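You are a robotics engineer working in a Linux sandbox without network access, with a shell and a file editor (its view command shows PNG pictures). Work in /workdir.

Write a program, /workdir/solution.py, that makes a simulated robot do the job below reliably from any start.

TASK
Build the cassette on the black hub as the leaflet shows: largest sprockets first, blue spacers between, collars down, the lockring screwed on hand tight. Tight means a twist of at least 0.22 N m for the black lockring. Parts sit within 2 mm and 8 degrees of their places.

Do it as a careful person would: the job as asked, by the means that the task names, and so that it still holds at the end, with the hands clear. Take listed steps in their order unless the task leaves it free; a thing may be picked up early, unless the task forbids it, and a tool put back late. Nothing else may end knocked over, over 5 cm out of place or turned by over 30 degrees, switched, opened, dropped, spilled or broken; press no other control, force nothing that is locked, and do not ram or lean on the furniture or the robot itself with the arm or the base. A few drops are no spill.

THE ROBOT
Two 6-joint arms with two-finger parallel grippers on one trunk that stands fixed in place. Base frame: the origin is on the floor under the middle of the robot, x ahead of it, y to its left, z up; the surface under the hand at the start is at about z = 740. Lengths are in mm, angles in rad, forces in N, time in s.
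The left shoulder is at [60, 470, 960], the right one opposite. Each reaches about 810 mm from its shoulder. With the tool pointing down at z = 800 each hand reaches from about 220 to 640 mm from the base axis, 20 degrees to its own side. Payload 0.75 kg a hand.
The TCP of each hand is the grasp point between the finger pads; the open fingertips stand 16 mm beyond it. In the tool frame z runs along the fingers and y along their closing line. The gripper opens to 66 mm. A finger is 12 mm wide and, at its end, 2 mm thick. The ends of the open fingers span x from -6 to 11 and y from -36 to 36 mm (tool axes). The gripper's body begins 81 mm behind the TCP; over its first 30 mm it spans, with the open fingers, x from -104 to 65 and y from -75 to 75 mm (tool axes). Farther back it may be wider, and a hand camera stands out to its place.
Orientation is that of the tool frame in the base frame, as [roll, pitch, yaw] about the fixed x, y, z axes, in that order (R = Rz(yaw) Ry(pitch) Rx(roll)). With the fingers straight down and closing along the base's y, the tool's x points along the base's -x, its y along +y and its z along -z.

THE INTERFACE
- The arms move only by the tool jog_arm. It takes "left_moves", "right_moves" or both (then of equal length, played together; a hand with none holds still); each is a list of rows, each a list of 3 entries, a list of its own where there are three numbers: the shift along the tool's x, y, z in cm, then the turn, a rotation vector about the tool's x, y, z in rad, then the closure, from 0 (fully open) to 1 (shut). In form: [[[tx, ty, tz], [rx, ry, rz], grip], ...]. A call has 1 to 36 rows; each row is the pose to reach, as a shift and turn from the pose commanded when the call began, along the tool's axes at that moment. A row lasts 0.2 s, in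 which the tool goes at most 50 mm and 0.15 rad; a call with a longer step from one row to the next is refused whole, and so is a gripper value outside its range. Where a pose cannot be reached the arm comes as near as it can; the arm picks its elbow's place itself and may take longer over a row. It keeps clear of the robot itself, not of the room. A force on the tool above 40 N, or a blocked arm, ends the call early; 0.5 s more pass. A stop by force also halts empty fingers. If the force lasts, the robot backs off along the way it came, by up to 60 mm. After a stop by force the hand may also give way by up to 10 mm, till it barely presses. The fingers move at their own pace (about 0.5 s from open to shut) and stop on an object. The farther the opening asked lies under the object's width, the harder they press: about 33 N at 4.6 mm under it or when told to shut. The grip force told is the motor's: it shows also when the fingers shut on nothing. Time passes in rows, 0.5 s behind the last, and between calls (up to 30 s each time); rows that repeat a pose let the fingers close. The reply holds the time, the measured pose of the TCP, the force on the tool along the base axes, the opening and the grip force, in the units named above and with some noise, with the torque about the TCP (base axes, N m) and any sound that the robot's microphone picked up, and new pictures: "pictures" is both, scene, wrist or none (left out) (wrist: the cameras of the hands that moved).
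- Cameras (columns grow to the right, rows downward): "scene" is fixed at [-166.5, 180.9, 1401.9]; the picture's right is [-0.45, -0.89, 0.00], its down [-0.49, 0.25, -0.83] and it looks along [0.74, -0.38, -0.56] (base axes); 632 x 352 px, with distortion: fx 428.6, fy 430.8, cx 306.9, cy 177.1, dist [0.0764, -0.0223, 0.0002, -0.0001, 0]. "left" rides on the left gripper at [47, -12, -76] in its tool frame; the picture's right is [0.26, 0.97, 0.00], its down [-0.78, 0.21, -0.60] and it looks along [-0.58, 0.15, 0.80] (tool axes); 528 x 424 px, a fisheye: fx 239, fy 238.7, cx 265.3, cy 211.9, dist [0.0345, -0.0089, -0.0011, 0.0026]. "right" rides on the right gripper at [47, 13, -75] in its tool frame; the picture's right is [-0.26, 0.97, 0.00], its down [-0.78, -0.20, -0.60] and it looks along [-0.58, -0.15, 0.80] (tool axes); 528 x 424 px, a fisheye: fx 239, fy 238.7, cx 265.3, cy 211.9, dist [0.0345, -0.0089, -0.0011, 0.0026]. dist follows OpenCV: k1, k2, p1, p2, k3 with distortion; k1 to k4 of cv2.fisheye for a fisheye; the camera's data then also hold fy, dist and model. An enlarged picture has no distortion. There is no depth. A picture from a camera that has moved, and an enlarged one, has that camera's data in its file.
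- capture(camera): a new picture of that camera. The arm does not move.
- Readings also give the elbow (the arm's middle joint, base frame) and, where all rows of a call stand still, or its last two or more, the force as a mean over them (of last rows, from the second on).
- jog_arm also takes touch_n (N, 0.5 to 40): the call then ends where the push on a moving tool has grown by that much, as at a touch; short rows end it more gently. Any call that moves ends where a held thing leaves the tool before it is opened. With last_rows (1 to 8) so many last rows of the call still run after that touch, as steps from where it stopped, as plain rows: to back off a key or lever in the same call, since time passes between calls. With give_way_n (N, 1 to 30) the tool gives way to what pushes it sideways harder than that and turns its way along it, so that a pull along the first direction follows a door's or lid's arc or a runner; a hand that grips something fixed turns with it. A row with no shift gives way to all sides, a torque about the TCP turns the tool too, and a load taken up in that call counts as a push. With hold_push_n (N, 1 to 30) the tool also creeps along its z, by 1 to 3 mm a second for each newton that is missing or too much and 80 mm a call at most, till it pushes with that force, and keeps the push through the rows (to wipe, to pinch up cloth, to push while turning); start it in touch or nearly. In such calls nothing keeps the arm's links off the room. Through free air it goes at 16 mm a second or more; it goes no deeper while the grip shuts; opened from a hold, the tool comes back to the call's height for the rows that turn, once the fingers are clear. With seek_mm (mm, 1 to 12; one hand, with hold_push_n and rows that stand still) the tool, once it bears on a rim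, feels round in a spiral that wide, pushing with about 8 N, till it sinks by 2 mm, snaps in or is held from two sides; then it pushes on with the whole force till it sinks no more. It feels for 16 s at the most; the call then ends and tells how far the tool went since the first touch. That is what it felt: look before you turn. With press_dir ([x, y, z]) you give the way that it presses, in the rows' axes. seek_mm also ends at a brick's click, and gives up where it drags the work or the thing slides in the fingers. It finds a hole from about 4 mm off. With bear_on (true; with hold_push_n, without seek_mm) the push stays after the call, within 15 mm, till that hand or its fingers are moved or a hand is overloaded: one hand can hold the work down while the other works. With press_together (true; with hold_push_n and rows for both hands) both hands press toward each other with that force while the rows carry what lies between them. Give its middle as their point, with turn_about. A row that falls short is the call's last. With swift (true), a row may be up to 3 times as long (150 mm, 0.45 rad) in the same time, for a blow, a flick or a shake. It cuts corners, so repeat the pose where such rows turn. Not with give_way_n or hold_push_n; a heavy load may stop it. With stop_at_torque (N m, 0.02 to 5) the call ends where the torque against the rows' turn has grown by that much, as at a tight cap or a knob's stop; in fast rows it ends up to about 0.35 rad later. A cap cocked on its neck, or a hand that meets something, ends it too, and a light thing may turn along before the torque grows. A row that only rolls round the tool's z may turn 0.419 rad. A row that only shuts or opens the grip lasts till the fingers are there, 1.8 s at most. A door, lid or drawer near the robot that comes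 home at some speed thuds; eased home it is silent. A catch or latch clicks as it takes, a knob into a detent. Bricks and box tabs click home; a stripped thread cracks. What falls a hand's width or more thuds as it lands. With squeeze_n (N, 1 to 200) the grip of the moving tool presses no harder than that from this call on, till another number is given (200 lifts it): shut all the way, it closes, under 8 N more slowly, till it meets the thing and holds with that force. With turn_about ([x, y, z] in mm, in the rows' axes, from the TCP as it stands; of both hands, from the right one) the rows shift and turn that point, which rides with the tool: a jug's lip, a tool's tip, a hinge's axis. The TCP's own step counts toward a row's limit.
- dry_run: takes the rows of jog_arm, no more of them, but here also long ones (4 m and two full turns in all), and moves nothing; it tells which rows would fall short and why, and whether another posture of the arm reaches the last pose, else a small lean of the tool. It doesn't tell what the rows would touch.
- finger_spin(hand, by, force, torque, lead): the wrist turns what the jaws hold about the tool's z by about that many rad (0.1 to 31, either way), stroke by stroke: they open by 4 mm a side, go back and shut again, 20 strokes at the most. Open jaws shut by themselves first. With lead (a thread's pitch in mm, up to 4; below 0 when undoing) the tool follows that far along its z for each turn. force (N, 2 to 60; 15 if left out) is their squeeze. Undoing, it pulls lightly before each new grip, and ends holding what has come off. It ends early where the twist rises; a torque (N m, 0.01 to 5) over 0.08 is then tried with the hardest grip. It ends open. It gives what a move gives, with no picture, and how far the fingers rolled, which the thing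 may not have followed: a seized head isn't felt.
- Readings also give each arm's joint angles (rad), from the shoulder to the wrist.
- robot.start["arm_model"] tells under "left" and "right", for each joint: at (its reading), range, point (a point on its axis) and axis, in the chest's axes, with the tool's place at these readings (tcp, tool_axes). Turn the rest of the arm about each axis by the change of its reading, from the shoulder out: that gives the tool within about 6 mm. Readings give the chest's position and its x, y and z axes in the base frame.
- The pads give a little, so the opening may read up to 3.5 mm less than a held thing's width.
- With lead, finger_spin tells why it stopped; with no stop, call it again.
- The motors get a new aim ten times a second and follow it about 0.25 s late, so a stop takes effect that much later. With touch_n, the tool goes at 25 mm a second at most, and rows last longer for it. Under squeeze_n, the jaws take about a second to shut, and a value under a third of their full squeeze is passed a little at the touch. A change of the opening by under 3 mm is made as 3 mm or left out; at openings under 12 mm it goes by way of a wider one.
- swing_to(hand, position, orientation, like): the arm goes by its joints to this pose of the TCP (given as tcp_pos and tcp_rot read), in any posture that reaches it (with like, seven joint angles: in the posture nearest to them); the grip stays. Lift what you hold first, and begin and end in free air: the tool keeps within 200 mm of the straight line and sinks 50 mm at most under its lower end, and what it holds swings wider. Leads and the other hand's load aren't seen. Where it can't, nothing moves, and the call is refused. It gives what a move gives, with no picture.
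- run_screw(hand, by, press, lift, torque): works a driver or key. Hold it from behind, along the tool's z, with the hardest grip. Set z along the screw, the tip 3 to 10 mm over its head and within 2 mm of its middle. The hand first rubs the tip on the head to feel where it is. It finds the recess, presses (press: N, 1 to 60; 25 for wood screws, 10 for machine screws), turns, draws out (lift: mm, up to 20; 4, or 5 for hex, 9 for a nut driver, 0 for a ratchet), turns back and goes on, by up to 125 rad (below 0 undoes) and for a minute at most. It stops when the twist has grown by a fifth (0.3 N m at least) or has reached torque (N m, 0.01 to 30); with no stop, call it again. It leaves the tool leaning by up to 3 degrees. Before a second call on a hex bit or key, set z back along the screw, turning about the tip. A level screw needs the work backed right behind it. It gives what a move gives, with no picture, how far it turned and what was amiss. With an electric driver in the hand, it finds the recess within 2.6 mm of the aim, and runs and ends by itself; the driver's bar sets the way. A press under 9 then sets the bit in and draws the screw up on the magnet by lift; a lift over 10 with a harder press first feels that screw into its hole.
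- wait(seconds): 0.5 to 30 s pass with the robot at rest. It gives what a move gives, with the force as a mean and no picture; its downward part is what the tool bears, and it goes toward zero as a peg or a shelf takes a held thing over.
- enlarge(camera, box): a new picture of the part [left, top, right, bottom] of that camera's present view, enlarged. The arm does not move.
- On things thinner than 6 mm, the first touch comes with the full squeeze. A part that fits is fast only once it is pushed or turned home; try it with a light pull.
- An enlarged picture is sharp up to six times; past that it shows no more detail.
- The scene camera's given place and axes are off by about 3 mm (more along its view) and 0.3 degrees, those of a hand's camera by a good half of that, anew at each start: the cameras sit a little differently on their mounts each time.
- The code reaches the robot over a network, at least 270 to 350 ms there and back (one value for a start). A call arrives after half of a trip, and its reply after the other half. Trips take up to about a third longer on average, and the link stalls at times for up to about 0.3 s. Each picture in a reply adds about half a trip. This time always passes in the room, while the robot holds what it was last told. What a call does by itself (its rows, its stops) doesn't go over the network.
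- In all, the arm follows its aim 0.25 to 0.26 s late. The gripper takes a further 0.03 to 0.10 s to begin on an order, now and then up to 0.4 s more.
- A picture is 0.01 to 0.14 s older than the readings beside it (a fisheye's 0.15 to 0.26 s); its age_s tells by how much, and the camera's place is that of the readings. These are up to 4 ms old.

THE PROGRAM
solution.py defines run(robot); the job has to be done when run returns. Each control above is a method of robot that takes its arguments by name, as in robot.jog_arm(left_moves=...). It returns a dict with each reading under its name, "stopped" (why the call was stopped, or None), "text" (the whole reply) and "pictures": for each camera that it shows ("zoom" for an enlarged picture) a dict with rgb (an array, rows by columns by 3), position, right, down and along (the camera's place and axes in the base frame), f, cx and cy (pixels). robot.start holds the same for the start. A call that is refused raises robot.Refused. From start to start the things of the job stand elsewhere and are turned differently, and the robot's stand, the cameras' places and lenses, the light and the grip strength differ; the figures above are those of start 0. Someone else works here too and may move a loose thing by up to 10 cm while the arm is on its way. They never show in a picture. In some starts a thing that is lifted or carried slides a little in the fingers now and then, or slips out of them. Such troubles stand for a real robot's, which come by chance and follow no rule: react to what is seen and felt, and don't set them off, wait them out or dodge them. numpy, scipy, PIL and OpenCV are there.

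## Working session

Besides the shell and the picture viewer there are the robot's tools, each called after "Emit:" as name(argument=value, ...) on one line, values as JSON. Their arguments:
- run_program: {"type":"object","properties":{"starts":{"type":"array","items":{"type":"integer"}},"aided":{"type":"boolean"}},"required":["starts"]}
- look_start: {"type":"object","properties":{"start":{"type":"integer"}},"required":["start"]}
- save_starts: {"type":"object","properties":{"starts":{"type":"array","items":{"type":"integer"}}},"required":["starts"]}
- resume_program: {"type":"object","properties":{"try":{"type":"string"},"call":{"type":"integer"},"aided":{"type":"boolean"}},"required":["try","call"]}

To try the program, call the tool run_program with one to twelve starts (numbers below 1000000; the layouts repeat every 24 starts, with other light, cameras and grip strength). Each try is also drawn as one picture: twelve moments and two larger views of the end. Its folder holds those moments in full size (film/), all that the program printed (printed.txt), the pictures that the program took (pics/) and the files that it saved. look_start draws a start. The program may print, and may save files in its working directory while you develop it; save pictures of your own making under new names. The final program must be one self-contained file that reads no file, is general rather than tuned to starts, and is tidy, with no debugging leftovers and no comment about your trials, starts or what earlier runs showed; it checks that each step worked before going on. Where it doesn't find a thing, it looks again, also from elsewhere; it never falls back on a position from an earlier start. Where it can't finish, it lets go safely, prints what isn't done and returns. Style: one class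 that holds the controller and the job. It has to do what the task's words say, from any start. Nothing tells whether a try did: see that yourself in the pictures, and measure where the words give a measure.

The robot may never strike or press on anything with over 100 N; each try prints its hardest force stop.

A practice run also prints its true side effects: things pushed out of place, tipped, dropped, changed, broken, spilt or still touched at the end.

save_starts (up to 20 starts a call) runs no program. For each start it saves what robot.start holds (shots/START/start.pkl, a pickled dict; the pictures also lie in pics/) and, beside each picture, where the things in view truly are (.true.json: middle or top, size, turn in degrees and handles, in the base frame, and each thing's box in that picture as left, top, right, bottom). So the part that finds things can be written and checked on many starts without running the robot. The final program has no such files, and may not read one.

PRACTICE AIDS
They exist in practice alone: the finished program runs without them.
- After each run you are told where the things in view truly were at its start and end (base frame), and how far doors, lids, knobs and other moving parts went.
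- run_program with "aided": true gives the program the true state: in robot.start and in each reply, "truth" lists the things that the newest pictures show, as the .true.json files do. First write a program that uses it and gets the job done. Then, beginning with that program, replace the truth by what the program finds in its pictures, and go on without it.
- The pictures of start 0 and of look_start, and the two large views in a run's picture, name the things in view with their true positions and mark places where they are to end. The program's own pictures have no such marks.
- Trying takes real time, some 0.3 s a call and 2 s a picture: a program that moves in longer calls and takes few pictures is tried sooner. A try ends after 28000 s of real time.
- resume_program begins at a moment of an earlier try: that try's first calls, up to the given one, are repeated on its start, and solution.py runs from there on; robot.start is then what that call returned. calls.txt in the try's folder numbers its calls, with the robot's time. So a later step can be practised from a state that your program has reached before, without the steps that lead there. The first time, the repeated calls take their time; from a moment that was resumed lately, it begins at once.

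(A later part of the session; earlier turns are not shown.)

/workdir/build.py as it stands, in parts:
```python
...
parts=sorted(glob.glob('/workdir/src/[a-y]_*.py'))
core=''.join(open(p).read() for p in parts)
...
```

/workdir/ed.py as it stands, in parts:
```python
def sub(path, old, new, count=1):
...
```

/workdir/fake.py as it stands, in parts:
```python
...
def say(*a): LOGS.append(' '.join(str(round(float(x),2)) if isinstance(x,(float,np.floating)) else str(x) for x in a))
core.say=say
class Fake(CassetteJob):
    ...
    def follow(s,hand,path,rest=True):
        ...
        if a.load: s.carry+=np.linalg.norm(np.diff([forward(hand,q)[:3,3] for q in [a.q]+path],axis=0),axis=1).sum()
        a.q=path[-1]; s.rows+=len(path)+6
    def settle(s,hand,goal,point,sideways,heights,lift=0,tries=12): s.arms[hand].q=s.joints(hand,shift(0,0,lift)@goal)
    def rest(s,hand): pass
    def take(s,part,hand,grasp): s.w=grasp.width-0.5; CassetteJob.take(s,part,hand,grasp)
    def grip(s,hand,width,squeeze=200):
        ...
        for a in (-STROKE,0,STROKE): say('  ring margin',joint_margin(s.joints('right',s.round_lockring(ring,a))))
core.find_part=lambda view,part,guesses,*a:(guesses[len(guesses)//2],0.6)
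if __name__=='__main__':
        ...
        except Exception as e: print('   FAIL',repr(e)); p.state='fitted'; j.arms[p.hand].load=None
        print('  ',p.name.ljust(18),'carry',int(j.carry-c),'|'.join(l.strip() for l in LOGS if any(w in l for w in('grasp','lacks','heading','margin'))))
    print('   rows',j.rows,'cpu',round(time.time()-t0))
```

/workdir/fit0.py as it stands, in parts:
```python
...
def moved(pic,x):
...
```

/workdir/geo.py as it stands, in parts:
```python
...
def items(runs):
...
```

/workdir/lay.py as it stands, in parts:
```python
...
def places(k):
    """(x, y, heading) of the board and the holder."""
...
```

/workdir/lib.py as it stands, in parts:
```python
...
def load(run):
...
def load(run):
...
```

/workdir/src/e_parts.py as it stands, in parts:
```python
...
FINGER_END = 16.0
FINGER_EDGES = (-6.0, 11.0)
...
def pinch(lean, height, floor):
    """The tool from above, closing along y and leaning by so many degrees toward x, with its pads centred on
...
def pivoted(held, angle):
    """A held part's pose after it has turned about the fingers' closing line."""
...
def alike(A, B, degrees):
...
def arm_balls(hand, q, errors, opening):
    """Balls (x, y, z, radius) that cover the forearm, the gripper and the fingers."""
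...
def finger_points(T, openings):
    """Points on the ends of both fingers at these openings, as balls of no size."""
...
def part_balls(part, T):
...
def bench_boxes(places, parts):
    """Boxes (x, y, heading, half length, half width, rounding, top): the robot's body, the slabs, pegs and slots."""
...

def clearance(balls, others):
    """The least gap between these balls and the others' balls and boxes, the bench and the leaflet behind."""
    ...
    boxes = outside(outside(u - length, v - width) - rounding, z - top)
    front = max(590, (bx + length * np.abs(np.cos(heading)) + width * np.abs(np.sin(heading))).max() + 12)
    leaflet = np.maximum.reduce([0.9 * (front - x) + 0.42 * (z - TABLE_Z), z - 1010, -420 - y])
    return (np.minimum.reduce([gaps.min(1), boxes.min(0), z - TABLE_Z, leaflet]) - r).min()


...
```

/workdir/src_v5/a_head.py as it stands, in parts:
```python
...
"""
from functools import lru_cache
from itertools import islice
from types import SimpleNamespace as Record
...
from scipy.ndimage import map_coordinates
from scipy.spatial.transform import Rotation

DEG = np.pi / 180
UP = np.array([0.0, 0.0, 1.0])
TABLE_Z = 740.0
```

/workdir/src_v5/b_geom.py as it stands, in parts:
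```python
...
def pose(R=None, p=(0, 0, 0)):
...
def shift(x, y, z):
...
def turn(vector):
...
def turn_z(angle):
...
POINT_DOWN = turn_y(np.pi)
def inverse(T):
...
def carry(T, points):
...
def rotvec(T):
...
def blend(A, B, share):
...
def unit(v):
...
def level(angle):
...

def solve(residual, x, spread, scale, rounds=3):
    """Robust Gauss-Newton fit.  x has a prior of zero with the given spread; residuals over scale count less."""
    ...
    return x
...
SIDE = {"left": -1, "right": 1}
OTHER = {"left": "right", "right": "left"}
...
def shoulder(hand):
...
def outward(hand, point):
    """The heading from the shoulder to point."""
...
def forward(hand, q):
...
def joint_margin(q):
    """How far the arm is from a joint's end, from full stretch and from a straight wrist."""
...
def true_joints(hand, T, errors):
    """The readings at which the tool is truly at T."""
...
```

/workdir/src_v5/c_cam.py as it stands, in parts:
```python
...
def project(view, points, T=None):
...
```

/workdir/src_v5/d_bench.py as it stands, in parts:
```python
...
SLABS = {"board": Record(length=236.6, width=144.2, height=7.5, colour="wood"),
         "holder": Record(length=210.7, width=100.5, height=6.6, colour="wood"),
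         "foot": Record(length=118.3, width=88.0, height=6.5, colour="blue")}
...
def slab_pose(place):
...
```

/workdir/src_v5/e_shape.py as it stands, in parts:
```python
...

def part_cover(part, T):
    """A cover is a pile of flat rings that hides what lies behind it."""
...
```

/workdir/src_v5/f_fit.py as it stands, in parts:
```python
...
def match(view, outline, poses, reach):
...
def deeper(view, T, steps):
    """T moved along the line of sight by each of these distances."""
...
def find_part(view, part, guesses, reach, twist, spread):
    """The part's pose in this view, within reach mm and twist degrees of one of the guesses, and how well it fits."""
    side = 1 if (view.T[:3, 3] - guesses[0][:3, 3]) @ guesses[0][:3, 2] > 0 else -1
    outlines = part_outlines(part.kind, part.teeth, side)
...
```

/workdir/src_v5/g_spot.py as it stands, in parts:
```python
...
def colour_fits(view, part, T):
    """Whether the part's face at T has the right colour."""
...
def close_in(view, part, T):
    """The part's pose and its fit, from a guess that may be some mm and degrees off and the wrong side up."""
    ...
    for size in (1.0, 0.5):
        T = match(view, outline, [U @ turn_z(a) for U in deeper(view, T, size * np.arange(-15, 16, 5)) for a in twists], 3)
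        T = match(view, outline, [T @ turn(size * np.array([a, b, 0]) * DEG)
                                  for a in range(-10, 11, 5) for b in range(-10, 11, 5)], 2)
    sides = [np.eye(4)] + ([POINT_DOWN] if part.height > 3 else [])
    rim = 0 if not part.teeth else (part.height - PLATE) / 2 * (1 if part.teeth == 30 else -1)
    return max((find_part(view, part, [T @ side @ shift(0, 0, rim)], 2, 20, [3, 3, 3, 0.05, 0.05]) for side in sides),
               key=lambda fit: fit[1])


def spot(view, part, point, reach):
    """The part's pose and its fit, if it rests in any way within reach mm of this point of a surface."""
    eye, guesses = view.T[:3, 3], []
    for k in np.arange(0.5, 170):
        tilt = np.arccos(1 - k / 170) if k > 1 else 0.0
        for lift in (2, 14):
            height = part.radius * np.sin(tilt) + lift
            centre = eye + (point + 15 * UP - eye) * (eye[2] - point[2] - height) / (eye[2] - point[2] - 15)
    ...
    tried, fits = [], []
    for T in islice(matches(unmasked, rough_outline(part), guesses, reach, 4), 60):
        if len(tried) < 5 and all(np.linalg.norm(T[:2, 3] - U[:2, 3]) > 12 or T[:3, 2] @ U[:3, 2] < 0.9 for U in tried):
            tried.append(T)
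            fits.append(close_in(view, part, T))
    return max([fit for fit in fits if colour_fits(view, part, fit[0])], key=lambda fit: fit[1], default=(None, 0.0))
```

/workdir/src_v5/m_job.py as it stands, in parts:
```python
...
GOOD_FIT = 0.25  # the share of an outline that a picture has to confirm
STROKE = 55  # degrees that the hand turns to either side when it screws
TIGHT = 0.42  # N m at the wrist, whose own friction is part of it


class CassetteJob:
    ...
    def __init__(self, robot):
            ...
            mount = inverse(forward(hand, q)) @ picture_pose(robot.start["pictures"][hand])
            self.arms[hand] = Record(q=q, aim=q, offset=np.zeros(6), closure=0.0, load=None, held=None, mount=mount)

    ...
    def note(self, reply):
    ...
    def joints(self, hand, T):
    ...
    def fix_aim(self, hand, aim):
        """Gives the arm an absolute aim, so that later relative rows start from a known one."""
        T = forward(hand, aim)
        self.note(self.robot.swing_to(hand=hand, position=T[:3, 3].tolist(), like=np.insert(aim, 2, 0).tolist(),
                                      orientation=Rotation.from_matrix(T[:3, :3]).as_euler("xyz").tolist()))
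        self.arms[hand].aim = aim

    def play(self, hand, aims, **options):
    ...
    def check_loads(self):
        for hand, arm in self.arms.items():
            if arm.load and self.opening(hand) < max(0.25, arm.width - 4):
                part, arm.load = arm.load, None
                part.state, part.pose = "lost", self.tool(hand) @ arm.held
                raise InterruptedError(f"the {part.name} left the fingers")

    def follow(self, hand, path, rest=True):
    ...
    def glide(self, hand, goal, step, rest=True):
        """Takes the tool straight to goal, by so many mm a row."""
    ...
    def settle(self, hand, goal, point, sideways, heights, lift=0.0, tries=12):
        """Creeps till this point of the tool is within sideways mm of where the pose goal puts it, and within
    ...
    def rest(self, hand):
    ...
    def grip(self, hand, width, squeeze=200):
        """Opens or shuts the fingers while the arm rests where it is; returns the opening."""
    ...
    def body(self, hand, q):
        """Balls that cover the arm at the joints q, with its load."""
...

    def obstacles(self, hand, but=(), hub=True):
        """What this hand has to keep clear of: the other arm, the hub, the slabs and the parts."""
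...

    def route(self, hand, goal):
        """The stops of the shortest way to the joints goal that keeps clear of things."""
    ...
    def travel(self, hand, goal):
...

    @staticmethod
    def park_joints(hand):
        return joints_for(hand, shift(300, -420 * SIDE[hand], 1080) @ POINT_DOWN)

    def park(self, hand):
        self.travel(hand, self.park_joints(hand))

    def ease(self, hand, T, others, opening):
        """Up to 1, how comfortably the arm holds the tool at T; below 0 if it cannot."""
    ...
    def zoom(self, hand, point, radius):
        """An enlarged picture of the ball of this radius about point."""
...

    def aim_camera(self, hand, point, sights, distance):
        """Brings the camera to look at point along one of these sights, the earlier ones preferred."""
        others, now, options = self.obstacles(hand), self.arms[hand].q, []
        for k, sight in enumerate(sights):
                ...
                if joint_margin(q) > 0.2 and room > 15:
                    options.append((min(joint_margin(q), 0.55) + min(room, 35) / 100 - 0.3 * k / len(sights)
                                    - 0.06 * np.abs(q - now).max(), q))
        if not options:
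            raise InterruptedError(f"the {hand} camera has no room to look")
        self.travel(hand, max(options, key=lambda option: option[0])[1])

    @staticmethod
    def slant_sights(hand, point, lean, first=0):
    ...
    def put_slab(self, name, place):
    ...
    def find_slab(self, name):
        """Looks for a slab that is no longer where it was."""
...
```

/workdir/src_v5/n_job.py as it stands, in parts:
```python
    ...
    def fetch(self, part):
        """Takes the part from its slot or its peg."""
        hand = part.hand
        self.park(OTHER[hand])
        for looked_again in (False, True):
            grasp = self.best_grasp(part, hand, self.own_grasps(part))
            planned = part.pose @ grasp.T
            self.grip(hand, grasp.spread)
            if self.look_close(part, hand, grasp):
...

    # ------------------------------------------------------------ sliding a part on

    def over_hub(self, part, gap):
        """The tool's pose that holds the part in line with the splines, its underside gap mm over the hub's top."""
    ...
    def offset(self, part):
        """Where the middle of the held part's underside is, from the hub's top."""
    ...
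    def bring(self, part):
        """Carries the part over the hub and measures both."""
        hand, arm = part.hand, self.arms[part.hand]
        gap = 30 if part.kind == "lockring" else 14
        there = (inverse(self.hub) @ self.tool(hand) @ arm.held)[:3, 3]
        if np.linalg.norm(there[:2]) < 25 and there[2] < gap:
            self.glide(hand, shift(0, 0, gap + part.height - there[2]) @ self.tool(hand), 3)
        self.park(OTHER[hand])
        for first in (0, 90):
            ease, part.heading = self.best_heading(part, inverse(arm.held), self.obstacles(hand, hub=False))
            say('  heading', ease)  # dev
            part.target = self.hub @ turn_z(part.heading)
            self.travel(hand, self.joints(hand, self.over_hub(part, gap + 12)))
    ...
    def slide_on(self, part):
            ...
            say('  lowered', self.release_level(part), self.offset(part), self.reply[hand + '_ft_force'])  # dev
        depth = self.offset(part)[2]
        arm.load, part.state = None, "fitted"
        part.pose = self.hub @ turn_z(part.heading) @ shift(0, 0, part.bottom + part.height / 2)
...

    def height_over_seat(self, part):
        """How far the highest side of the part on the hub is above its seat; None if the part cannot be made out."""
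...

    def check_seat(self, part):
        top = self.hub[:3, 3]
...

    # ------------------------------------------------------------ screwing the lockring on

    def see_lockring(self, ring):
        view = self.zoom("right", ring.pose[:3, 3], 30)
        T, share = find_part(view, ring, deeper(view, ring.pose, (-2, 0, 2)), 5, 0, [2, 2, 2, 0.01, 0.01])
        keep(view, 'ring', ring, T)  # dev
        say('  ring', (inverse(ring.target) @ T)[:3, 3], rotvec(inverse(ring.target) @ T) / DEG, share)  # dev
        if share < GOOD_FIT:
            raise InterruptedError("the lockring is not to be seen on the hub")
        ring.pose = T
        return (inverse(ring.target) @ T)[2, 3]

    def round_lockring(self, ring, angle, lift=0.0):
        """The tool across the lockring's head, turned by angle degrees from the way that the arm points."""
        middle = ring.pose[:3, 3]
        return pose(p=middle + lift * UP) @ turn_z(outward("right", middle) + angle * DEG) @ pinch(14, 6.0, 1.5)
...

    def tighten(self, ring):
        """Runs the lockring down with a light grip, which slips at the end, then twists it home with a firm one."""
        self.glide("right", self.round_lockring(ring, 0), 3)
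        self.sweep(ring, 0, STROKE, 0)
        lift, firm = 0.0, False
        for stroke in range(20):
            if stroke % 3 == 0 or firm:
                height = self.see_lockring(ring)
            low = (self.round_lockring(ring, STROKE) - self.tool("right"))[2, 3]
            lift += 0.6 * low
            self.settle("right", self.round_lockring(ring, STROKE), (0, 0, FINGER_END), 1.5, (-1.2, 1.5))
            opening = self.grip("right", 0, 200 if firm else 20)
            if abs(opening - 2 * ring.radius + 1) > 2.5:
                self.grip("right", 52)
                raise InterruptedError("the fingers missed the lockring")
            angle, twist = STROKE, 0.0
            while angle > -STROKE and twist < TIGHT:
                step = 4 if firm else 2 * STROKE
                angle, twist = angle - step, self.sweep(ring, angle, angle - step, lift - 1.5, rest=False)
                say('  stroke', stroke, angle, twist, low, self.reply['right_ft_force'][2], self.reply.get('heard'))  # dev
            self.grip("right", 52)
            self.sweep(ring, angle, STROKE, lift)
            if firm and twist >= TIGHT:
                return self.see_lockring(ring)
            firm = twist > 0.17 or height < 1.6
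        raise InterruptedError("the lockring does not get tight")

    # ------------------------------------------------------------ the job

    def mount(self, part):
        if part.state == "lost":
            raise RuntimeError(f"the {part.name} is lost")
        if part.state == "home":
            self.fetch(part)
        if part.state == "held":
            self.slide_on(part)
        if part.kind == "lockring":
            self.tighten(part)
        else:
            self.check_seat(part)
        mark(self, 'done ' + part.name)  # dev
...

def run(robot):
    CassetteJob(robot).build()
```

```bash
cd /workdir && python3 - <<'E'
from ed import sub
sub('a_head.py','from itertools import islice','from itertools import islice, product')
sub('a_head.py','from scipy.spatial.transform','from scipy.spatial.distance import cdist\nfrom scipy.spatial.transform')
sub('e_parts.py','''    front = max(590, (bx + length * np.abs(np.cos(heading)) + width * np.abs(np.sin(heading))).max() + 12)
    leaflet = np.maximum.reduce([0.9 * (front - x) + 0.42 * (z - TABLE_Z), z - 1010, -420 - y])
''','''    leaflet = np.maximum.reduce([0.9 * (others.front - x) + 0.42 * (z - TABLE_Z), z - 1010, -420 - y])
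''')
sub('e_parts.py','''def clearance(balls''','''def leaflet_front(places, parts):
    """The leaflet stands at the back of the bench, behind all that lies there."""
    corners = [carry(slab_pose(places[name]), np.array([(1, 1, 0), (1, -1, 0), (-1, 1, 0), (-1, -1, 0)])
                     * (slab.length / 2, slab.width / 2, 0))[:, 0].max() for name, slab in SLABS.items()]
    return max([578] + corners + [part.pose[0, 3] + part.radius for part in parts if part.state == "found"]) + 12


def beside(others, balls):
    return Record(balls=np.vstack([others.balls, balls]), boxes=others.boxes, front=others.front)


def clearance(balls''')
s=open('src/m_job.py').read()
a=s.index('    def obstacles('); b=s.index('    def route(')
s=s[:a]+'''    def things(self, but=None, hub=True):
        """What stands on the bench: the slabs, the parts, and the hub with what is on it."""
        balls = [[[*carry(self.hub, (0, 0, -z)), r] for z, r in ((10, 20), (40, 28), (75, 26), (120, 35)) if hub or z > 99]]
        balls += [part_balls(part, part.pose) for part in self.parts if part is not but
                  and (part.state in ("home", "found") or part.state == "fitted" and hub)]
        return Record(balls=np.vstack(balls), boxes=bench_boxes(self.places, self.parts),
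                      front=leaflet_front(self.places, self.parts))

    def obstacles(self, hand):
        return beside(self.things(), self.body(OTHER[hand], self.arms[OTHER[hand]].q))

'''+s[b:]
open('src/m_job.py','w').write(s)
sub('m_job.py','''            if arm.load and self.opening(hand) < max(0.25, arm.width - 4):
                part, arm.load = arm.load, None
                part.state, part.pose = "lost", self.tool(hand) @ arm.held
                raise InterruptedError(f"the {part.name} left the fingers")
''','''            part = arm.load
            if part and self.opening(hand) < 0.25:
                arm.load, part.state = None, "lost"
                part.pose = blend(part.pose, self.tool(hand) @ arm.held, 0.3)
                raise InterruptedError(f"the {part.name} left the fingers")
            if part:
                part.pose = self.tool(hand) @ arm.held
''')
sub('m_job.py','''        T = forward(hand, aim)
        self.note(self.robot.swing_to(hand=hand, position=T[:3, 3].tolist(), like=np.insert(aim, 2, 0).tolist(),
                                      orientation=Rotation.from_matrix(T[:3, :3]).as_euler("xyz").tolist()))
        self.arms[hand].aim = aim
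''','''        T, self.arms[hand].aim = forward(hand, aim), aim
        self.note(self.robot.swing_to(hand=hand, position=T[:3, 3].tolist(), like=np.insert(aim, 2, 0).tolist(),
                                      orientation=Rotation.from_matrix(T[:3, :3]).as_euler("xyz").tolist()))
''')
sub('m_job.py','''    def aim_camera(self, hand, point, sights, distance):
        """Brings the camera to look at point along one of these sights, the earlier ones preferred."""
''','''    def viewpoint(self, hand, point, sights, distance):
        """Joints at which the camera looks at point along one of these sights, the earlier ones preferred."""
''')
sub('m_job.py','''        if not options:
            raise InterruptedError(f"the {hand} camera has no room to look")
        self.travel(hand, max(options, key=lambda option: option[0])[1])
''','''        return max(options, key=lambda option: option[0], default=(0, None))[1]

    def aim_camera(self, hand, point, sights, distance):
        q = self.viewpoint(hand, point, sights, distance)
        if q is None:
            raise InterruptedError(f"the {hand} camera has no room to look")
        self.travel(hand, q)
''')
sub('m_job.py','''load=None, held=None, mount=mount)''','''mount=mount, load=None, held=None)''')
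sub('m_job.py','''TIGHT = 0.42  # N m at the wrist, whose own friction is part of it
''','''TIGHT = 0.42  # N m at the wrist at which screwing stops
TIGHT_ENOUGH = 0.29  # N m at the wrist, whose own friction is part of it, for a grip that slips sooner
MEETING_POINT = np.array([340.0, -20.0, 930.0])  # where a part changes hands
''')

s=open('src/g_spot.py').read()
s=s.replace('''twists], 3)
        T = match(view, outline, [T @ turn(size''','''twists], 8 * size)
        T = match(view, outline, [T @ turn(size''')
a=s.index('    sides = [np.eye(4)]'); b=s.index('def spot(')
s=s[:a]+'''    sides = [np.eye(4)] + ([POINT_DOWN] if part.height > 3 else [])
    rim = shift(0, 0, -part.rim if part.teeth else 0)
    T, share = max((find_part(view, part, [T @ side @ rim], 2, 20, [3, 3, 3, 0.05, 0.05]) for side in sides), key=second)
    edge_on = abs(T[:3, 2] @ unit(T[:3, 3] - view.T[:3, 3])) < 0.2
    return T, share if colour_fits(view, part, T) and not edge_on else 0.0


def mirrored(view, T):
    """The other pose in which a flat ring at T has the same outline."""
    return pose(turn(np.pi * unit(T[:3, 3] - view.T[:3, 3]))[:3, :3] @ T[:3, :3] @ turn_z(np.pi)[:3, :3], T[:3, 3])


'''+s[b:]
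s=s.replace('''    return max([fit for fit in fits if colour_fits(view, part, fit[0])], key=lambda fit: fit[1], default=(None, 0.0))''','''    return max(fits, key=second)''')
s=s.replace('len(tried) < 5','len(tried) < 7').replace('guesses, reach, 4), 60)','guesses, reach, 4), 150)')
open('src/g_spot.py','w').write(s)
sub('b_geom.py','''def solve(''','''def second(pair):
    return pair[1]


def solve(''')
sub('m_job.py','''                    options.append((min(joint_margin(q), 0.55) + min(room, 35) / 100 - 0.3 * k / len(sights)
                                    - 0.06 * np.abs(q - now).max(), q))
        return max(options, key=lambda option: option[0], default=(0, None))[1]''','''                    options.append((q, min(joint_margin(q), 0.55) + min(room, 35) / 100 - 0.3 * k / len(sights)
                                    - 0.06 * np.abs(q - now).max()))
        return max(options, key=second, default=(None, 0))[0]''')
sub('e_shape.py','''def part_cover(''','''def mask_part(view, part):
    rim = carry(part.pose, (part.radius + 3) * level(np.arange(24) * 15 * DEG))
    if carry(inverse(view.T), rim)[:, 2].min() > 5:
        cv2.fillConvexPoly(view.free, cv2.convexHull(np.round(project(view, rim)).astype(np.int32)), 0)


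def part_cover(''')

s=open('src/n_job.py').read()
b=s.index('    # ------------------------------------------------------------ sliding a part on')
s='''
    # ------------------------------------------------------------ searching for a part

    def search_zoom(self, part, hand, point, margin):
        """An enlarged picture about point, without the other parts."""
        view = self.zoom(hand, point, part.radius + margin)
        for other in self.parts:
            if other is not part and other.state in ("home", "found"):
                mask_part(view, other)
        return view

    def look_from(self, point, sights, distance):
        """The hand whose camera can look at point along one of its sights, and its joints; the other hand parks."""
        for hand in sorted(SIDE, key=lambda hand: np.linalg.norm(point - shoulder(hand))):
            self.park(OTHER[hand])
            q = self.viewpoint(hand, point, sights(hand), distance)
            if q is not None:
                return hand, q
        return None, None

    def sightings(self, part):
        """Views and poses that may show the part: on the hub and all over the bench, each place from three sides."""
        last, top = part.pose[:3, 3], self.hub[:3, 3]
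        cells = [np.array([x, y, TABLE_Z + 5.0]) for x in range(-140, 141, 70) for y in range(-140, 141, 70)
                 if np.hypot(x, y) < 160]
        stations = [np.r_[last[:2], 0]] + [np.array([x, y, 0]) for x in (320, 560) for y in range(-500, 301, 200)]
        areas = [([top - 20 * UP], 190)] + [([station + cell for cell in cells], 280) for station in stations]
        visits = [(np.linalg.norm((np.mean(points, 0) - last)[:2]) + 130 * k, points, distance, lean, first)
                  for points, distance in areas for k, (lean, first) in enumerate(((0.3, 0), (0.7, 70), (0.7, -70)))]
        for _, points, distance, lean, first in sorted(visits, key=lambda visit: visit[0]):
            middle = np.mean(points, 0)
            hand, q = self.look_from(middle, lambda hand: self.slant_sights(hand, middle, lean, first)
                                     + self.slant_sights(hand, middle, lean + 0.4), distance)
            for point in sorted(points, key=lambda point: np.linalg.norm(point - last)) if hand else []:
                self.park(OTHER[hand])
                self.travel(hand, q)
                view = self.search_zoom(part, hand, point + 15 * UP, 50)
                T, share = spot(view, part, point, 45)
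                say('  spot', point, T[:3, 3], T[:3, 2], share)  # dev
                keep(view, 'spot', part, T)  # dev
                if share > GOOD_FIT + 0.03:
                    yield view, T

    def confirm(self, part, first_view, T):
        """The part's pose in a nearer picture from another side, or None if that does not show it."""
        centre, normal = T[:3, 3], T[:3, 2]
        before = unit(centre - first_view.T[:3, 3])
        sights = [unit(lean * level(a * DEG) - UP) for lean in (0.3, 0.65, 1.1) for a in range(0, 360, 30)]
        sights = sorted((sight for sight in sights if sight @ before < 0.93 and abs(sight @ normal) > 0.45),
                        key=lambda sight: abs(abs(sight @ normal) - 0.85) + 0.5 * sight[2])
        hand, q = self.look_from(centre, lambda hand: sights, 180)
        if hand is None:
            return T
        self.travel(hand, q)
        view = self.search_zoom(part, hand, centre, 16)
        T, share = max((close_in(view, part, guess) for guess in (T, mirrored(first_view, T))), key=second)
        say('  confirm', T[:3, 3], T[:3, 2], share)  # dev
        keep(view, 'confirm', part, T)  # dev
        return T if share > GOOD_FIT + 0.05 else None

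    def search(self, part):
        """Finds a part that was dropped or moved."""
        for view, rough in self.sightings(part):
            T = self.confirm(part, view, rough)
            if T is None:
                continue
            part.state, part.pose, part.tried = "found", T, []
            on_hub = inverse(self.hub) @ T
            if (np.linalg.norm(on_hub[:2, 3]) < 4 and abs(on_hub[2, 2]) > 0.995
                    and on_hub[2, 3] - part.height / 2 < max(-3, part.bottom + 2)):
                self.count_as_fitted(part, 40 * DEG * round(np.arctan2(on_hub[1, 0], on_hub[0, 0]) / (40 * DEG)))
            return
        raise RuntimeError(f"the {part.name} is nowhere to be seen")

    # ------------------------------------------------------------ picking a part up

    def best_heading(self, part, T):
        """The turn about the hub, in steps of one spline, that suits the grasp T best, with its ease."""
        others, opening = self.things(part, hub=False), 10 if part.hand == "left" else 2 * part.radius
        turns = [(a, self.ease(part.hand, self.hub @ shift(0, 0, -5) @ turn_z(a) @ T, others, opening))
                 for a in np.arange(0, 360, 40 if part.teeth else 10) * DEG]
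        above = shift(0, 0, self.hover_gap(part) + 12 + part.height / 2)
        return max(((a, ease) for a, ease in turns if ease > 0 and joint_margin(
            true_joints(part.hand, self.hub @ above @ turn_z(a) @ T, self.errors[part.hand])) > 0.08),
            key=second, default=(0.0, -1.0))

    def best_grasp(self, part, where, hand, grasps, others, least=0.0):
        """The grasp that suits the hand best, both with the part at where and at the hub, and its score."""
        best, detour = None, 0.1 if hand == part.hand else 0.2
        for grasp in grasps:
            T, own = where @ grasp.T, grasp.own and hand == part.hand
            worth = grasp.worth * 0.3 ** sum(alike(T, U, 25) for U in part.tried)
            if worth * (1.2 if own else detour) <= least:
                continue
            here = self.ease(hand, T, others, grasp.spread)
            if worth * here * (1.2 if own else detour) <= least:
                continue
            tips = finger_points(T @ shift(0, 0, -2.2 * grasp.press), (grasp.width, grasp.spread))
            here = min(here, self.ease(hand, T @ shift(0, 0, -grasp.back), others, grasp.spread),
                       clearance(tips, others) / 2.5)
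            score = worth * here * detour
            if own and worth * here * 1.2 > least:
                grasp.at_hub = grasp.at_hub or self.best_heading(part, grasp.T)[1]
                score = max(score, worth * (min(here, grasp.at_hub) + 0.2 * here * grasp.at_hub))
            if score > least:
                best, least = grasp, score
                grasp.here = here  # dev
        return best, least

    def look_close(self, part, hand, grasp):
        """Measures the part from beside the place where the fingers start toward it.  False if it is not there."""
        ready, others = part.pose @ grasp.T @ shift(0, 0, -grasp.back), self.obstacles(hand)
        poses = [ready, ready @ shift(15, 0, -15)]
        if grasp.kind == "face":
            poses = [ready @ shift(0, SIDE[hand] * y, -back) for y in (90, -110, 60, -80) for back in (0, 30)]
        eases = [min(self.ease(hand, T, others, grasp.spread), 0.4) - 0.03 * k for k, T in enumerate(poses)]
        for k in np.argsort(eases)[::-1][:2]:
            if eases[k] < -0.2 and grasp.kind == "face":
                break
            self.travel(hand, self.joints(hand, poses[k]))
            view = self.zoom(hand, part.pose[:3, 3], part.radius + 12)
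            guesses = [part.pose]
            if part.state == "held":
                held = self.arms[OTHER[hand]].held
                guesses += [part.pose @ inverse(held) @ pivoted(held, a * DEG) for a in range(-45, 46, 10)]
            guesses = [T for guess in guesses for T in deeper(view, guess, (0, -5, 5, -10, 10))]
            tilt = 0.05 if part.state != "home" else 0.002 if part.slab == "board" else 0.01
            found, share = find_part(view, part, guesses, 13, 20, [2, 2, 2, tilt, tilt])
            say('  close', (inverse(part.pose) @ found)[:3, 3], rotvec(inverse(part.pose) @ found) / DEG, share)  # dev
            keep(view, 'close', part, found)  # dev
            if share > GOOD_FIT:
                if part.state == "home":
                    self.put_slab(part.slab, self.places[part.slab] + np.r_[(found - part.pose)[:2, 3], 0])
                if part.state == "held":
                    self.arms[OTHER[hand]].held = inverse(self.tool(OTHER[hand])) @ found
                part.pose = found
                return True
        return False

    def take(self, part, hand, planned, others):
        """Moves the open fingers onto the part, near the pose planned, and shuts them."""
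        near = [grasp for grasp in part.grasps if alike(part.pose @ grasp.T, planned, 25)]
        arm, grasp = self.arms[hand], self.best_grasp(part, part.pose, hand, near, others)[0]
        if grasp is None:
            raise InterruptedError(f"there is no room to grip the {part.name} as planned")
        say('  take', hand, grasp.kind, grasp.own, grasp.press, grasp.worth, grasp.here, grasp.at_hub)  # dev
        goal = part.pose @ grasp.T
        part.tried.append(goal)
        if abs(self.opening(hand) - grasp.spread) > 3:
            self.grip(hand, grasp.spread)
        self.glide(hand, goal @ shift(0, 0, -grasp.back), 12)
        self.glide(hand, goal @ shift(0, 0, -3 - grasp.press), 4)
        if grasp.press:
            self.settle(hand, goal, (0, 0, FINGER_END), 0.7, (3, 7), 5)
        self.settle(hand, goal, (0, 0, FINGER_END), 0.7, (-2, 2) if grasp.kind == "face" else (-0.6, 0.6))
        opening = self.grip(hand, 0)
        say('  gripped', opening, self.reply[hand + '_gripper_force'], (inverse(goal) @ self.tool(hand))[:3, 3], self.reply[hand + '_ft_force'])  # dev
        if not 0.6 * grasp.width - 0.8 < opening < grasp.width + 4:
            self.let_go(hand, grasp.spread, grasp.back)
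            raise InterruptedError(f"the fingers missed the {part.name}")
        arm.load, arm.held = part, inverse(self.tool(hand)) @ part.pose
        part.state, part.holder, part.grasp, part.tried, part.tries = "held", hand, grasp, [], 0

    def let_go(self, hand, opening, back):
        self.arms[hand].load = None
        self.grip(hand, opening)
        self.glide(hand, self.tool(hand) @ shift(0, 0, -back), 4)

    def fetch(self, part):
        """Picks the part up from where it rests."""
        for looked_again in (False, True):
            hand, grasp, score = None, None, 0.0
            for other in (part.hand, OTHER[part.hand]):
                better, score = self.best_grasp(part, part.pose, other, part.grasps, self.things(part), score)
                hand, grasp = (other, better) if better else (hand, grasp)
            if grasp is None:
                part.state = "lost"
                raise InterruptedError(f"there is no room to grip the {part.name}")
            say('  grasp', hand, grasp.kind, grasp.own, grasp.press, grasp.worth, grasp.here, grasp.at_hub, score)  # dev
            planned = part.pose @ grasp.T
            part.tried.append(planned)
            self.park(OTHER[hand])
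            self.grip(hand, grasp.spread)
            seen = self.look_close(part, hand, grasp)
            part.tried.pop()
            if seen:
                break
            if looked_again or part.state == "found":
                part.state = "lost"
                raise InterruptedError(f"the {part.name} is not in its place")
            self.find_slab(part.slab)
        rise = 30 if part.state == "home" and part.slab == "board" else 55
        self.take(part, hand, planned, self.things(part))
        self.lift(hand, rise)

    def lift(self, hand, rise):
        """Raises the tool, and draws it in as far as the arm's reach asks."""
        inward = -level(outward(hand, self.tool(hand)[:3, 3]))
        goals = [pose(p=rise * UP + step * inward) @ self.tool(hand) for step in (0, 10, 25)]
        self.glide(hand, max(goals, key=lambda T: min(0.1, joint_margin(true_joints(hand, T, self.errors[hand])))), 6)

    # ------------------------------------------------------------ changing hands

    def can_slide(self, part):
        """Whether the part is held so that it can be slid on the hub."""
        tool = inverse(self.arms[part.holder].held)
        tips = carry(tool, [(x, 0, FINGER_END) for x in np.linspace(*FINGER_EDGES, 5)])
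        bore_free = part.hand == "right" or np.linalg.norm(tips[:, :2], axis=1).min() > 19
        return part.holder == part.hand and part.grasp.own and bore_free and self.best_heading(part, tool)[1] > 0

    def beside_hand(self, part, hand, q):
        return beside(self.things(), arm_balls(hand, q, self.errors[hand], self.opening(hand)))

    def hand_over(self, part):
        """Passes the part to the other hand, in the air between the arms."""
        giver, taker = part.holder, OTHER[part.holder]
        arm, given, things = self.arms[giver], part.grasp, self.things()
        grasps = [grasp for grasp in part.grasps if grasp.own and taker == part.hand or grasp.kind == "face"]
        plan, score = None, 0.0
        for R in Rotation.random(500, self.random).as_matrix():
            T = pose(R, MEETING_POINT) @ inverse(arm.held)
            if self.ease(giver, T, things, self.opening(giver)) > 0.55:
                q = self.joints(giver, T)
                grasp, score = self.best_grasp(part, T @ arm.held, taker, grasps, self.beside_hand(part, giver, q), score)
                plan, score = ((q, grasp), 1.1 * score) if grasp else (plan, score)
        if plan is None:
            raise InterruptedError(f"the {part.name} cannot change hands")
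        q, grasp = plan
        say('  meeting', taker, grasp.kind, grasp.own, grasp.worth, grasp.here, grasp.at_hub, score, q / DEG)  # dev
        self.park(taker)
        self.grip(taker, grasp.spread)
        self.travel(giver, q)
        self.rest(giver)
        planned = part.pose @ grasp.T
        if not self.look_close(part, taker, grasp):
            raise InterruptedError(f"the {part.name} is not to be seen in the fingers")
        self.take(part, taker, planned, self.beside_hand(part, giver, arm.q))
        self.let_go(giver, given.spread, given.back)
        self.park(giver)

    def put_down(self, part):
        """Lays the held part on a free place of the bench, as flat as the grasp allows."""
        hand, things, options = part.holder, self.things(), []
        tool = inverse(self.arms[hand].held)
        for R in Rotation.random(3000, self.random).as_matrix():
            height = part.radius * np.hypot(*R[2, :2]) + part.height / 2
            T = pose(R, (self.random.uniform(270, 420), self.random.uniform(-350, 250), TABLE_Z + height + 1))
            if (self.ease(hand, T @ tool, things, self.opening(hand)) > 0.4
                    and clearance(part_balls(part, shift(0, 0, 25) @ T) + (0, 0, 0, 15), things) > 0):
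                options.append((T @ tool, -height))
        if not options:
            raise RuntimeError(f"there is no room to put the {part.name} down")
        goal = max(options, key=second)[0]
        self.park(OTHER[hand])
        self.travel(hand, self.joints(hand, shift(0, 0, 25) @ goal))
        self.glide(hand, goal, 2)
        part.state = "lost"
        self.let_go(hand, part.grasp.spread, part.grasp.back)

'''+s[b:]
open('src/n_job.py','w').write(s)

sub('n_job.py','''    def over_hub(self, part, gap):''','''    @staticmethod
    def hover_gap(part):
        """How far over the hub's top the held part leaves the camera a view of it."""
        return 30 if part.kind == "lockring" else 14

    def over_hub(self, part, gap):''')
sub('n_job.py','''        hand, arm = part.hand, self.arms[part.hand]
        gap = 30 if part.kind == "lockring" else 14
        there = (inverse(self.hub) @ self.tool(hand) @ arm.held)[:3, 3]
        if np.linalg.norm(there[:2]) < 25 and there[2] < gap:
            self.glide(hand, shift(0, 0, gap + part.height - there[2]) @ self.tool(hand), 3)
        self.park(OTHER[hand])
        for first in (0, 90):
            ease, part.heading = self.best_heading(part, inverse(arm.held), self.obstacles(hand, hub=False))
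            say('  heading', ease)  # dev
''','''        hand, gap = part.hand, self.hover_gap(part)
        self.park(OTHER[hand])
        for first in (0, 90):
            part.heading = self.best_heading(part, inverse(self.arms[hand].held))[0]
''')
sub('n_job.py','key=lambda fit: fit[1])','key=second)')
sub('n_job.py','''        hand, arm = part.hand, self.arms[part.hand]
        self.bring(part)
        mark(self, 'brought ' + part.name)  # dev
''','''        hand = part.hand
        self.bring(part)
        mark(self, 'brought ' + part.name)  # dev
        if not self.can_slide(part):
            raise InterruptedError(f"the {part.name} has slid in the fingers")
''')
s=open('src/n_job.py').read()
a=s.index('        depth = self.offset(part)[2]\n'); b=s.index('    def height_over_seat')
s=s[:a]+'''        depth, width = self.offset(part)[2], self.opening(hand)
        self.count_as_fitted(part, part.heading)
        if hand == "left":
            self.let_go(hand, width + 8, 72 - part.grip)
        else:
            self.arms[hand].load = None
            self.grip(hand, width + 12)
            self.glide(hand, shift(0, 0, 14 - depth) @ self.tool(hand), 4)

    def count_as_fitted(self, part, heading):
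        part.state, part.pose = "fitted", self.hub @ turn_z(heading) @ shift(0, 0, part.bottom + part.height / 2)

'''+s[b:]
a=s.index('    def check_seat'); b=s.index('    # ------------------------------------------------------------ screwing')
s=s[:a]+'''    def push_down(self, part):
        """Pushes the part to its seat with the fingertips astride the hub."""
        top = self.hub[:3, 3]
        astride = pose(p=top) @ turn_z(outward("right", top)) @ pinch(14, 0, 0)
        self.park("left")
        self.grip("right", 39)
        self.travel("right", self.joints("right", shift(0, 0, 25) @ astride))
        self.glide("right", shift(0, 0, 8) @ astride, 3)
        self.settle("right", shift(0, 0, 6) @ astride, (0, 0, FINGER_END), 0.5, (-1, 3))
        self.glide("right", shift(0, 0, part.bottom + part.height - 4) @ astride, 1)
        self.glide("right", shift(0, 0, 14) @ astride, 4)

    def check_seat(self, part):
        """Makes sure that the part is on the hub and all the way down."""
        top = self.hub[:3, 3]
        for attempt, first in enumerate((0, 50, -50, 0)):
            if attempt or part.hand == "left":
                self.park("left")
                self.aim_camera("right", top - 10 * UP, self.slant_sights("right", top, 0.6, first), 150)
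            height = self.height_over_seat(part)
            if height is not None and height < (4.5 if part.kind == "spacer" else 1.5):
                return
            if height is not None and attempt in (1, 2):
                self.push_down(part)
        part.state = "lost"
        raise InterruptedError(f"the {part.name} is not on its seat")

'''+s[b:]
a=s.index('    def see_lockring'); b=s.index('    def round_lockring')
s=s[:a]+'''    def see_lockring(self, ring):
        """Measures the lockring on the hub; returns the height of its middle over the top of the freehub."""
        view = self.zoom("right", ring.pose[:3, 3], 30)
        T, share = find_part(view, ring, deeper(view, ring.pose, (-2, 0, 2)), 5, 0, [2, 2, 2, 0.01, 0.01])
        keep(view, 'ring', ring, T)  # dev
        say('  ring', (inverse(self.hub) @ T)[:3, 3], T[:3, 2], share)  # dev
        if share < GOOD_FIT:
            ring.state = "lost"
            raise InterruptedError("the lockring is not to be seen on the hub")
        ring.pose = T
        return T[2, 3] - self.hub[2, 3]

'''+s[b:]
a=s.index('    def tighten'); b=s.index('def run(robot)')
s=s[:a]+'''    def tighten(self, ring):
        """Runs the lockring down with a light grip, which slips at the end, then twists it home with a firm one."""
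        if np.linalg.norm(self.tool("right")[:2, 3] - ring.pose[:2, 3]) > 15 or self.opening("right") < 45:
            self.park("left")
            self.grip("right", 52)
            self.travel("right", self.joints("right", self.round_lockring(ring, 0, 25)))
        self.glide("right", self.round_lockring(ring, 0), 3)
        self.sweep(ring, 0, STROKE, 0)
        heights, lift, firm = [], 0.0, False
        for stroke in range(24):
            if stroke % 3 == 0 or firm:
                heights.append(self.see_lockring(ring))
            if stroke > 8 and heights[-1] > max(heights[0] - 0.7, 3.2):
                ring.state = "found"
                raise InterruptedError("the lockring's thread has not taken")
            lift += 0.6 * (self.round_lockring(ring, STROKE) - self.tool("right"))[2, 3]
            self.settle("right", self.round_lockring(ring, STROKE), (0, 0, FINGER_END), 1.5, (-1.2, 1.5))
            if abs(self.grip("right", 0, 200 if firm else 20) - 2 * ring.radius + 1) > 2.5:
                raise InterruptedError("the fingers missed the lockring")
            angle, twists = STROKE, [0.0]
            while angle > -STROKE and twists[-1] < TIGHT:
                step = 4 if firm else 2 * STROKE
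                twists.append(self.sweep(ring, angle, angle - step, lift - 1.5, rest=False))
                angle -= step
            say('  stroke', stroke, firm, np.array(twists), self.reply['right_ft_force'][2], self.reply['right_gripper_force'])  # dev
            self.grip("right", 52)
            if firm and (twists[-1] >= TIGHT or np.sort(twists)[-3] >= TIGHT_ENOUGH):
                self.glide("right", self.round_lockring(ring, angle, 20), 4)
                if self.see_lockring(ring) > 3.2:
                    raise RuntimeError("the lockring is tight before it is down")
                return
            self.sweep(ring, angle, STROKE, lift)
            firm = twists[-1] > 0.17 or heights[-1] < 1.6
        raise InterruptedError("the lockring does not get tight")

    # ------------------------------------------------------------ the job

    def mount(self, part):
        """Takes one part from whatever state it is in to its place."""
        if part.state == "held":
            part.tries += 1
            if part.tries > 2:
                self.put_down(part)
        if part.state == "lost":
            self.search(part)
        if part.state in ("home", "found"):
            self.fetch(part)
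        for _ in range(3):
            if part.state == "held" and not self.can_slide(part):
                self.hand_over(part)
        if part.state == "held":
            self.slide_on(part)
        if part.kind == "lockring":
            self.tighten(part)
        else:
            self.check_seat(part)
        mark(self, 'done ' + part.name)  # dev

    def back_off(self):
        """Frees the hands after a trouble: an empty one opens and draws back, one that holds a part lifts it."""
        for hand, arm in sorted(self.arms.items(), key=lambda item: item[1].load is not None):
            if arm.load:
                self.lift(hand, 15 + max(0.0, 10 - carry(inverse(self.hub), arm.load.pose[:3, 3])[2])
                          * (np.linalg.norm((arm.load.pose - self.hub)[:2, 3]) < 20))
            elif self.tool(hand)[2, 3] < 1000:
                self.let_go(hand, max(self.opening(hand) + 12 * (arm.closure == 1), 12), 30)

    def insist(self, attempts, step, *arguments):
        for attempt in range(attempts):
            try:
                if attempt:
                    with suppress(InterruptedError):
                        self.back_off()
                return step(*arguments)
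            except (InterruptedError, self.robot.Refused) as trouble:
                print("Trouble:", trouble)
                say("TROUBLE", trouble)  # dev
                reason = trouble
        raise RuntimeError(reason)

    def clear_hands(self):
        for hand, arm in self.arms.items():
            if arm.load:
                self.put_down(arm.load)
            self.park(hand)

    def build(self):
        done = 0
        try:
            for hand in SIDE:
                self.fix_aim(hand, self.arms[hand].q)
            self.insist(4, self.survey)
            self.insist(4, self.find_hub)
            mark(self, 'surveyed')  # dev
            for part in self.parts:
                self.insist(12, self.mount, part)
                done += 1
            print("The cassette is built and its lockring is tight.")
        except RuntimeError as reason:
            print(f"Not done, because {reason}. Still to fit:", ", ".join(part.name for part in self.parts[done:]))
        if self.hub is not None:
            with suppress(RuntimeError):
                self.insist(3, self.clear_hands)


'''+s[b:]
open('src/n_job.py','w').write(s)
sub('a_head.py','from functools','from contextlib import suppress\nfrom functools')
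E
python3 build.py && sed -i 's/def take(s,part,hand,grasp): s.w=grasp.width-0.5; CassetteJob.take(s,part,hand,grasp)/def best_grasp(s,*a):\n        g,sc=CassetteJob.best_grasp(s,*a)\n        if g: s.w=g.width-0.3\n        return g,sc/' fake.py && python3 - <<'E'
s=open('/workdir/fake.py').read()
s=s.replace("a.q=path[-1]; s.rows+=len(path)+6","a.q=path[-1]; s.rows+=len(path)+6; s.check_loads()")
s=s.replace("guesses[len(guesses)//2]","guesses[0]")
s=s.replace("('grasp','lacks','heading','margin')","('grasp','lacks','meeting','margin')")
s=s.replace("core.say=say","core.say=say; core.deeper=lambda view,T,steps:[T]")
open('/workdir/fake.py','w').write(s)
E
time python3 fake.py 0 6 9 17 | cut -c1-260
```

```text
== layout 0 [416.5   56.    -1.31] [ 457.   -287.     -1.71]
   sprocket cluster   carry 574 grasp left face True 0.0 1.0 0.49 0.33 0.36
   first spacer       carry 399 grasp right rim True 0.0 1.0 0.81 0.77 0.89
   21-tooth sprocket  carry 578 grasp left face True 0.0 1.0 0.8 0.33 0.38
   second spacer      carry 386 grasp right rim True 0.0 1.0 0.81 0.77 0.89
   19-tooth sprocket  carry 586 grasp left face True 0.0 1.0 0.23 0.24 0.24
   third spacer       carry 431 grasp right rim True 0.0 1.0 0.87 0.77 0.9
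   17-tooth sprocket  carry 461 grasp left face True 0.0 1.0 0.87 0.34 0.4
   15-tooth sprocket  carry 417 grasp left face True 0.0 1.0 0.57 0.34 0.38
   13-tooth sprocket  carry 419 grasp right rim True 0.0 1.0 0.74 0.73 0.84
   11-tooth sprocket  carry 365 grasp right rim True 0.0 1.0 0.87 0.77 0.9
   lockring           carry 399 grasp right rim True 0.0 1.0 0.84 0.77 0.9|ring margin 0.44|ring margin 0.55|ring margin 0.44
   rows 2228 cpu 7
== layout 6 [408.5    3.5   -1.91] [ 540.06 -293.28   -1.29]
   sprocket cluster   carry 324 grasp left face True 0.0 1.0 0.6 0.35 0.4
   first spacer       carry 363 grasp right rim True 0.0 1.0 0.69 0.77 0.8
   21-tooth sprocket  carry 559 grasp left face True 0.0 1.0 0.8 0.35 0.4
   second spacer      carry 348 grasp right rim True 0.0 1.0 0.59 0.77 0.69
   19-tooth sprocket  carry 459 grasp left face True 0.0 1.0 0.44 0.34 0.37
   third spacer       carry 454 grasp right rim True 0.0 1.0 0.8 0.77 0.89
   17-tooth sprocket  carry 518 grasp left face True 0.0 1.0 0.67 0.34 0.39
   15-tooth sprocket  carry 338 grasp left face True 0.0 1.0 0.63 0.34 0.39
   13-tooth sprocket  carry 454 grasp right rim True 0.0 1.0 0.48 0.73 0.55
   11-tooth sprocket  carry 383 grasp right rim True 0.0 1.0 0.78 0.77 0.89
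   lockring           carry 402 grasp right rim True 0.0 1.0 0.62 0.77 0.72|ring margin 0.44|ring margin 0.55|ring margin 0.44
   rows 2203 cpu 6
== layout 9 [459.5   86.    -1.21] [ 392.   -188.     -1.33]
   sprocket cluster   carry 393 grasp left face True 0.0 1.0 0.4 0.35 0.38
   first spacer       carry 375 grasp right rim True 0.0 1.0 0.82 0.77 0.9
   21-tooth sprocket  carry 446 grasp left face True 0.0 1.0 0.73 0.35 0.4
   second spacer      carry 384 grasp right rim True 0.0 1.0 0.75 0.77 0.87
   19-tooth sprocket  carry 955 grasp right face True 0.0 1.0 0.54 None 0.11|meeting left face True 1.0 0.57 0.35 0.43 [ 43.63  14.73 101.65  52.97  43.38 -98.67]
   third spacer       carry 381 grasp right rim True 0.0 1.0 0.88 0.77 0.9
   17-tooth sprocket  carry 477 grasp left face True 0.0 1.0 0.85 0.34 0.4
   15-tooth sprocket  carry 542 grasp left face True 0.0 1.0 0.58 0.34 0.38
   13-tooth sprocket  carry 363 grasp right rim True 0.0 1.0 0.67 0.73 0.77
   11-tooth sprocket  carry 346 grasp right rim True 0.0 1.0 0.89 0.77 0.9
   lockring           carry 369 grasp right rim True 0.0 1.0 0.83 0.77 0.9|ring margin 0.44|ring margin 0.55|ring margin 0.44
   rows 2404 cpu 16
== layout 17 [450.   83.   -1.8] [ 428.   -237.     -0.94]
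   sprocket cluster   carry 442 grasp left face True 0.0 1.0 0.74 0.34 0.39
   first spacer       carry 365 grasp right rim True 0.0 1.0 0.88 0.77 0.9
   21-tooth sprocket  carry 567 grasp left face True 0.0 1.0 0.7 0.33 0.38
   second spacer      carry 383 grasp right rim True 0.0 1.0 0.72 0.77 0.83
   19-tooth sprocket  carry 295 grasp left face True 0.0 1.0 0.63 0.35 0.39
   third spacer       carry 405 grasp right rim True 0.0 1.0 0.88 0.77 0.9
   17-tooth sprocket  carry 452 grasp left face True 0.0 1.0 0.88 0.33 0.39
   15-tooth sprocket  carry 440 grasp left face True 0.0 1.0 0.74 0.34 0.39
   13-tooth sprocket  carry 376 grasp right rim True 0.0 1.0 0.7 0.76 0.81
   11-tooth sprocket  carry 409 grasp right rim True 0.0 1.0 0.85 0.77 0.9
   lockring           carry 316 grasp right rim True 0.0 1.0 0.78 0.77 0.89|ring margin 0.44|ring margin 0.55|ring margin 0.44
   rows 2281 cpu 7
real	0m37.410s
user	0m36.315s
sys	0m0.217s
```

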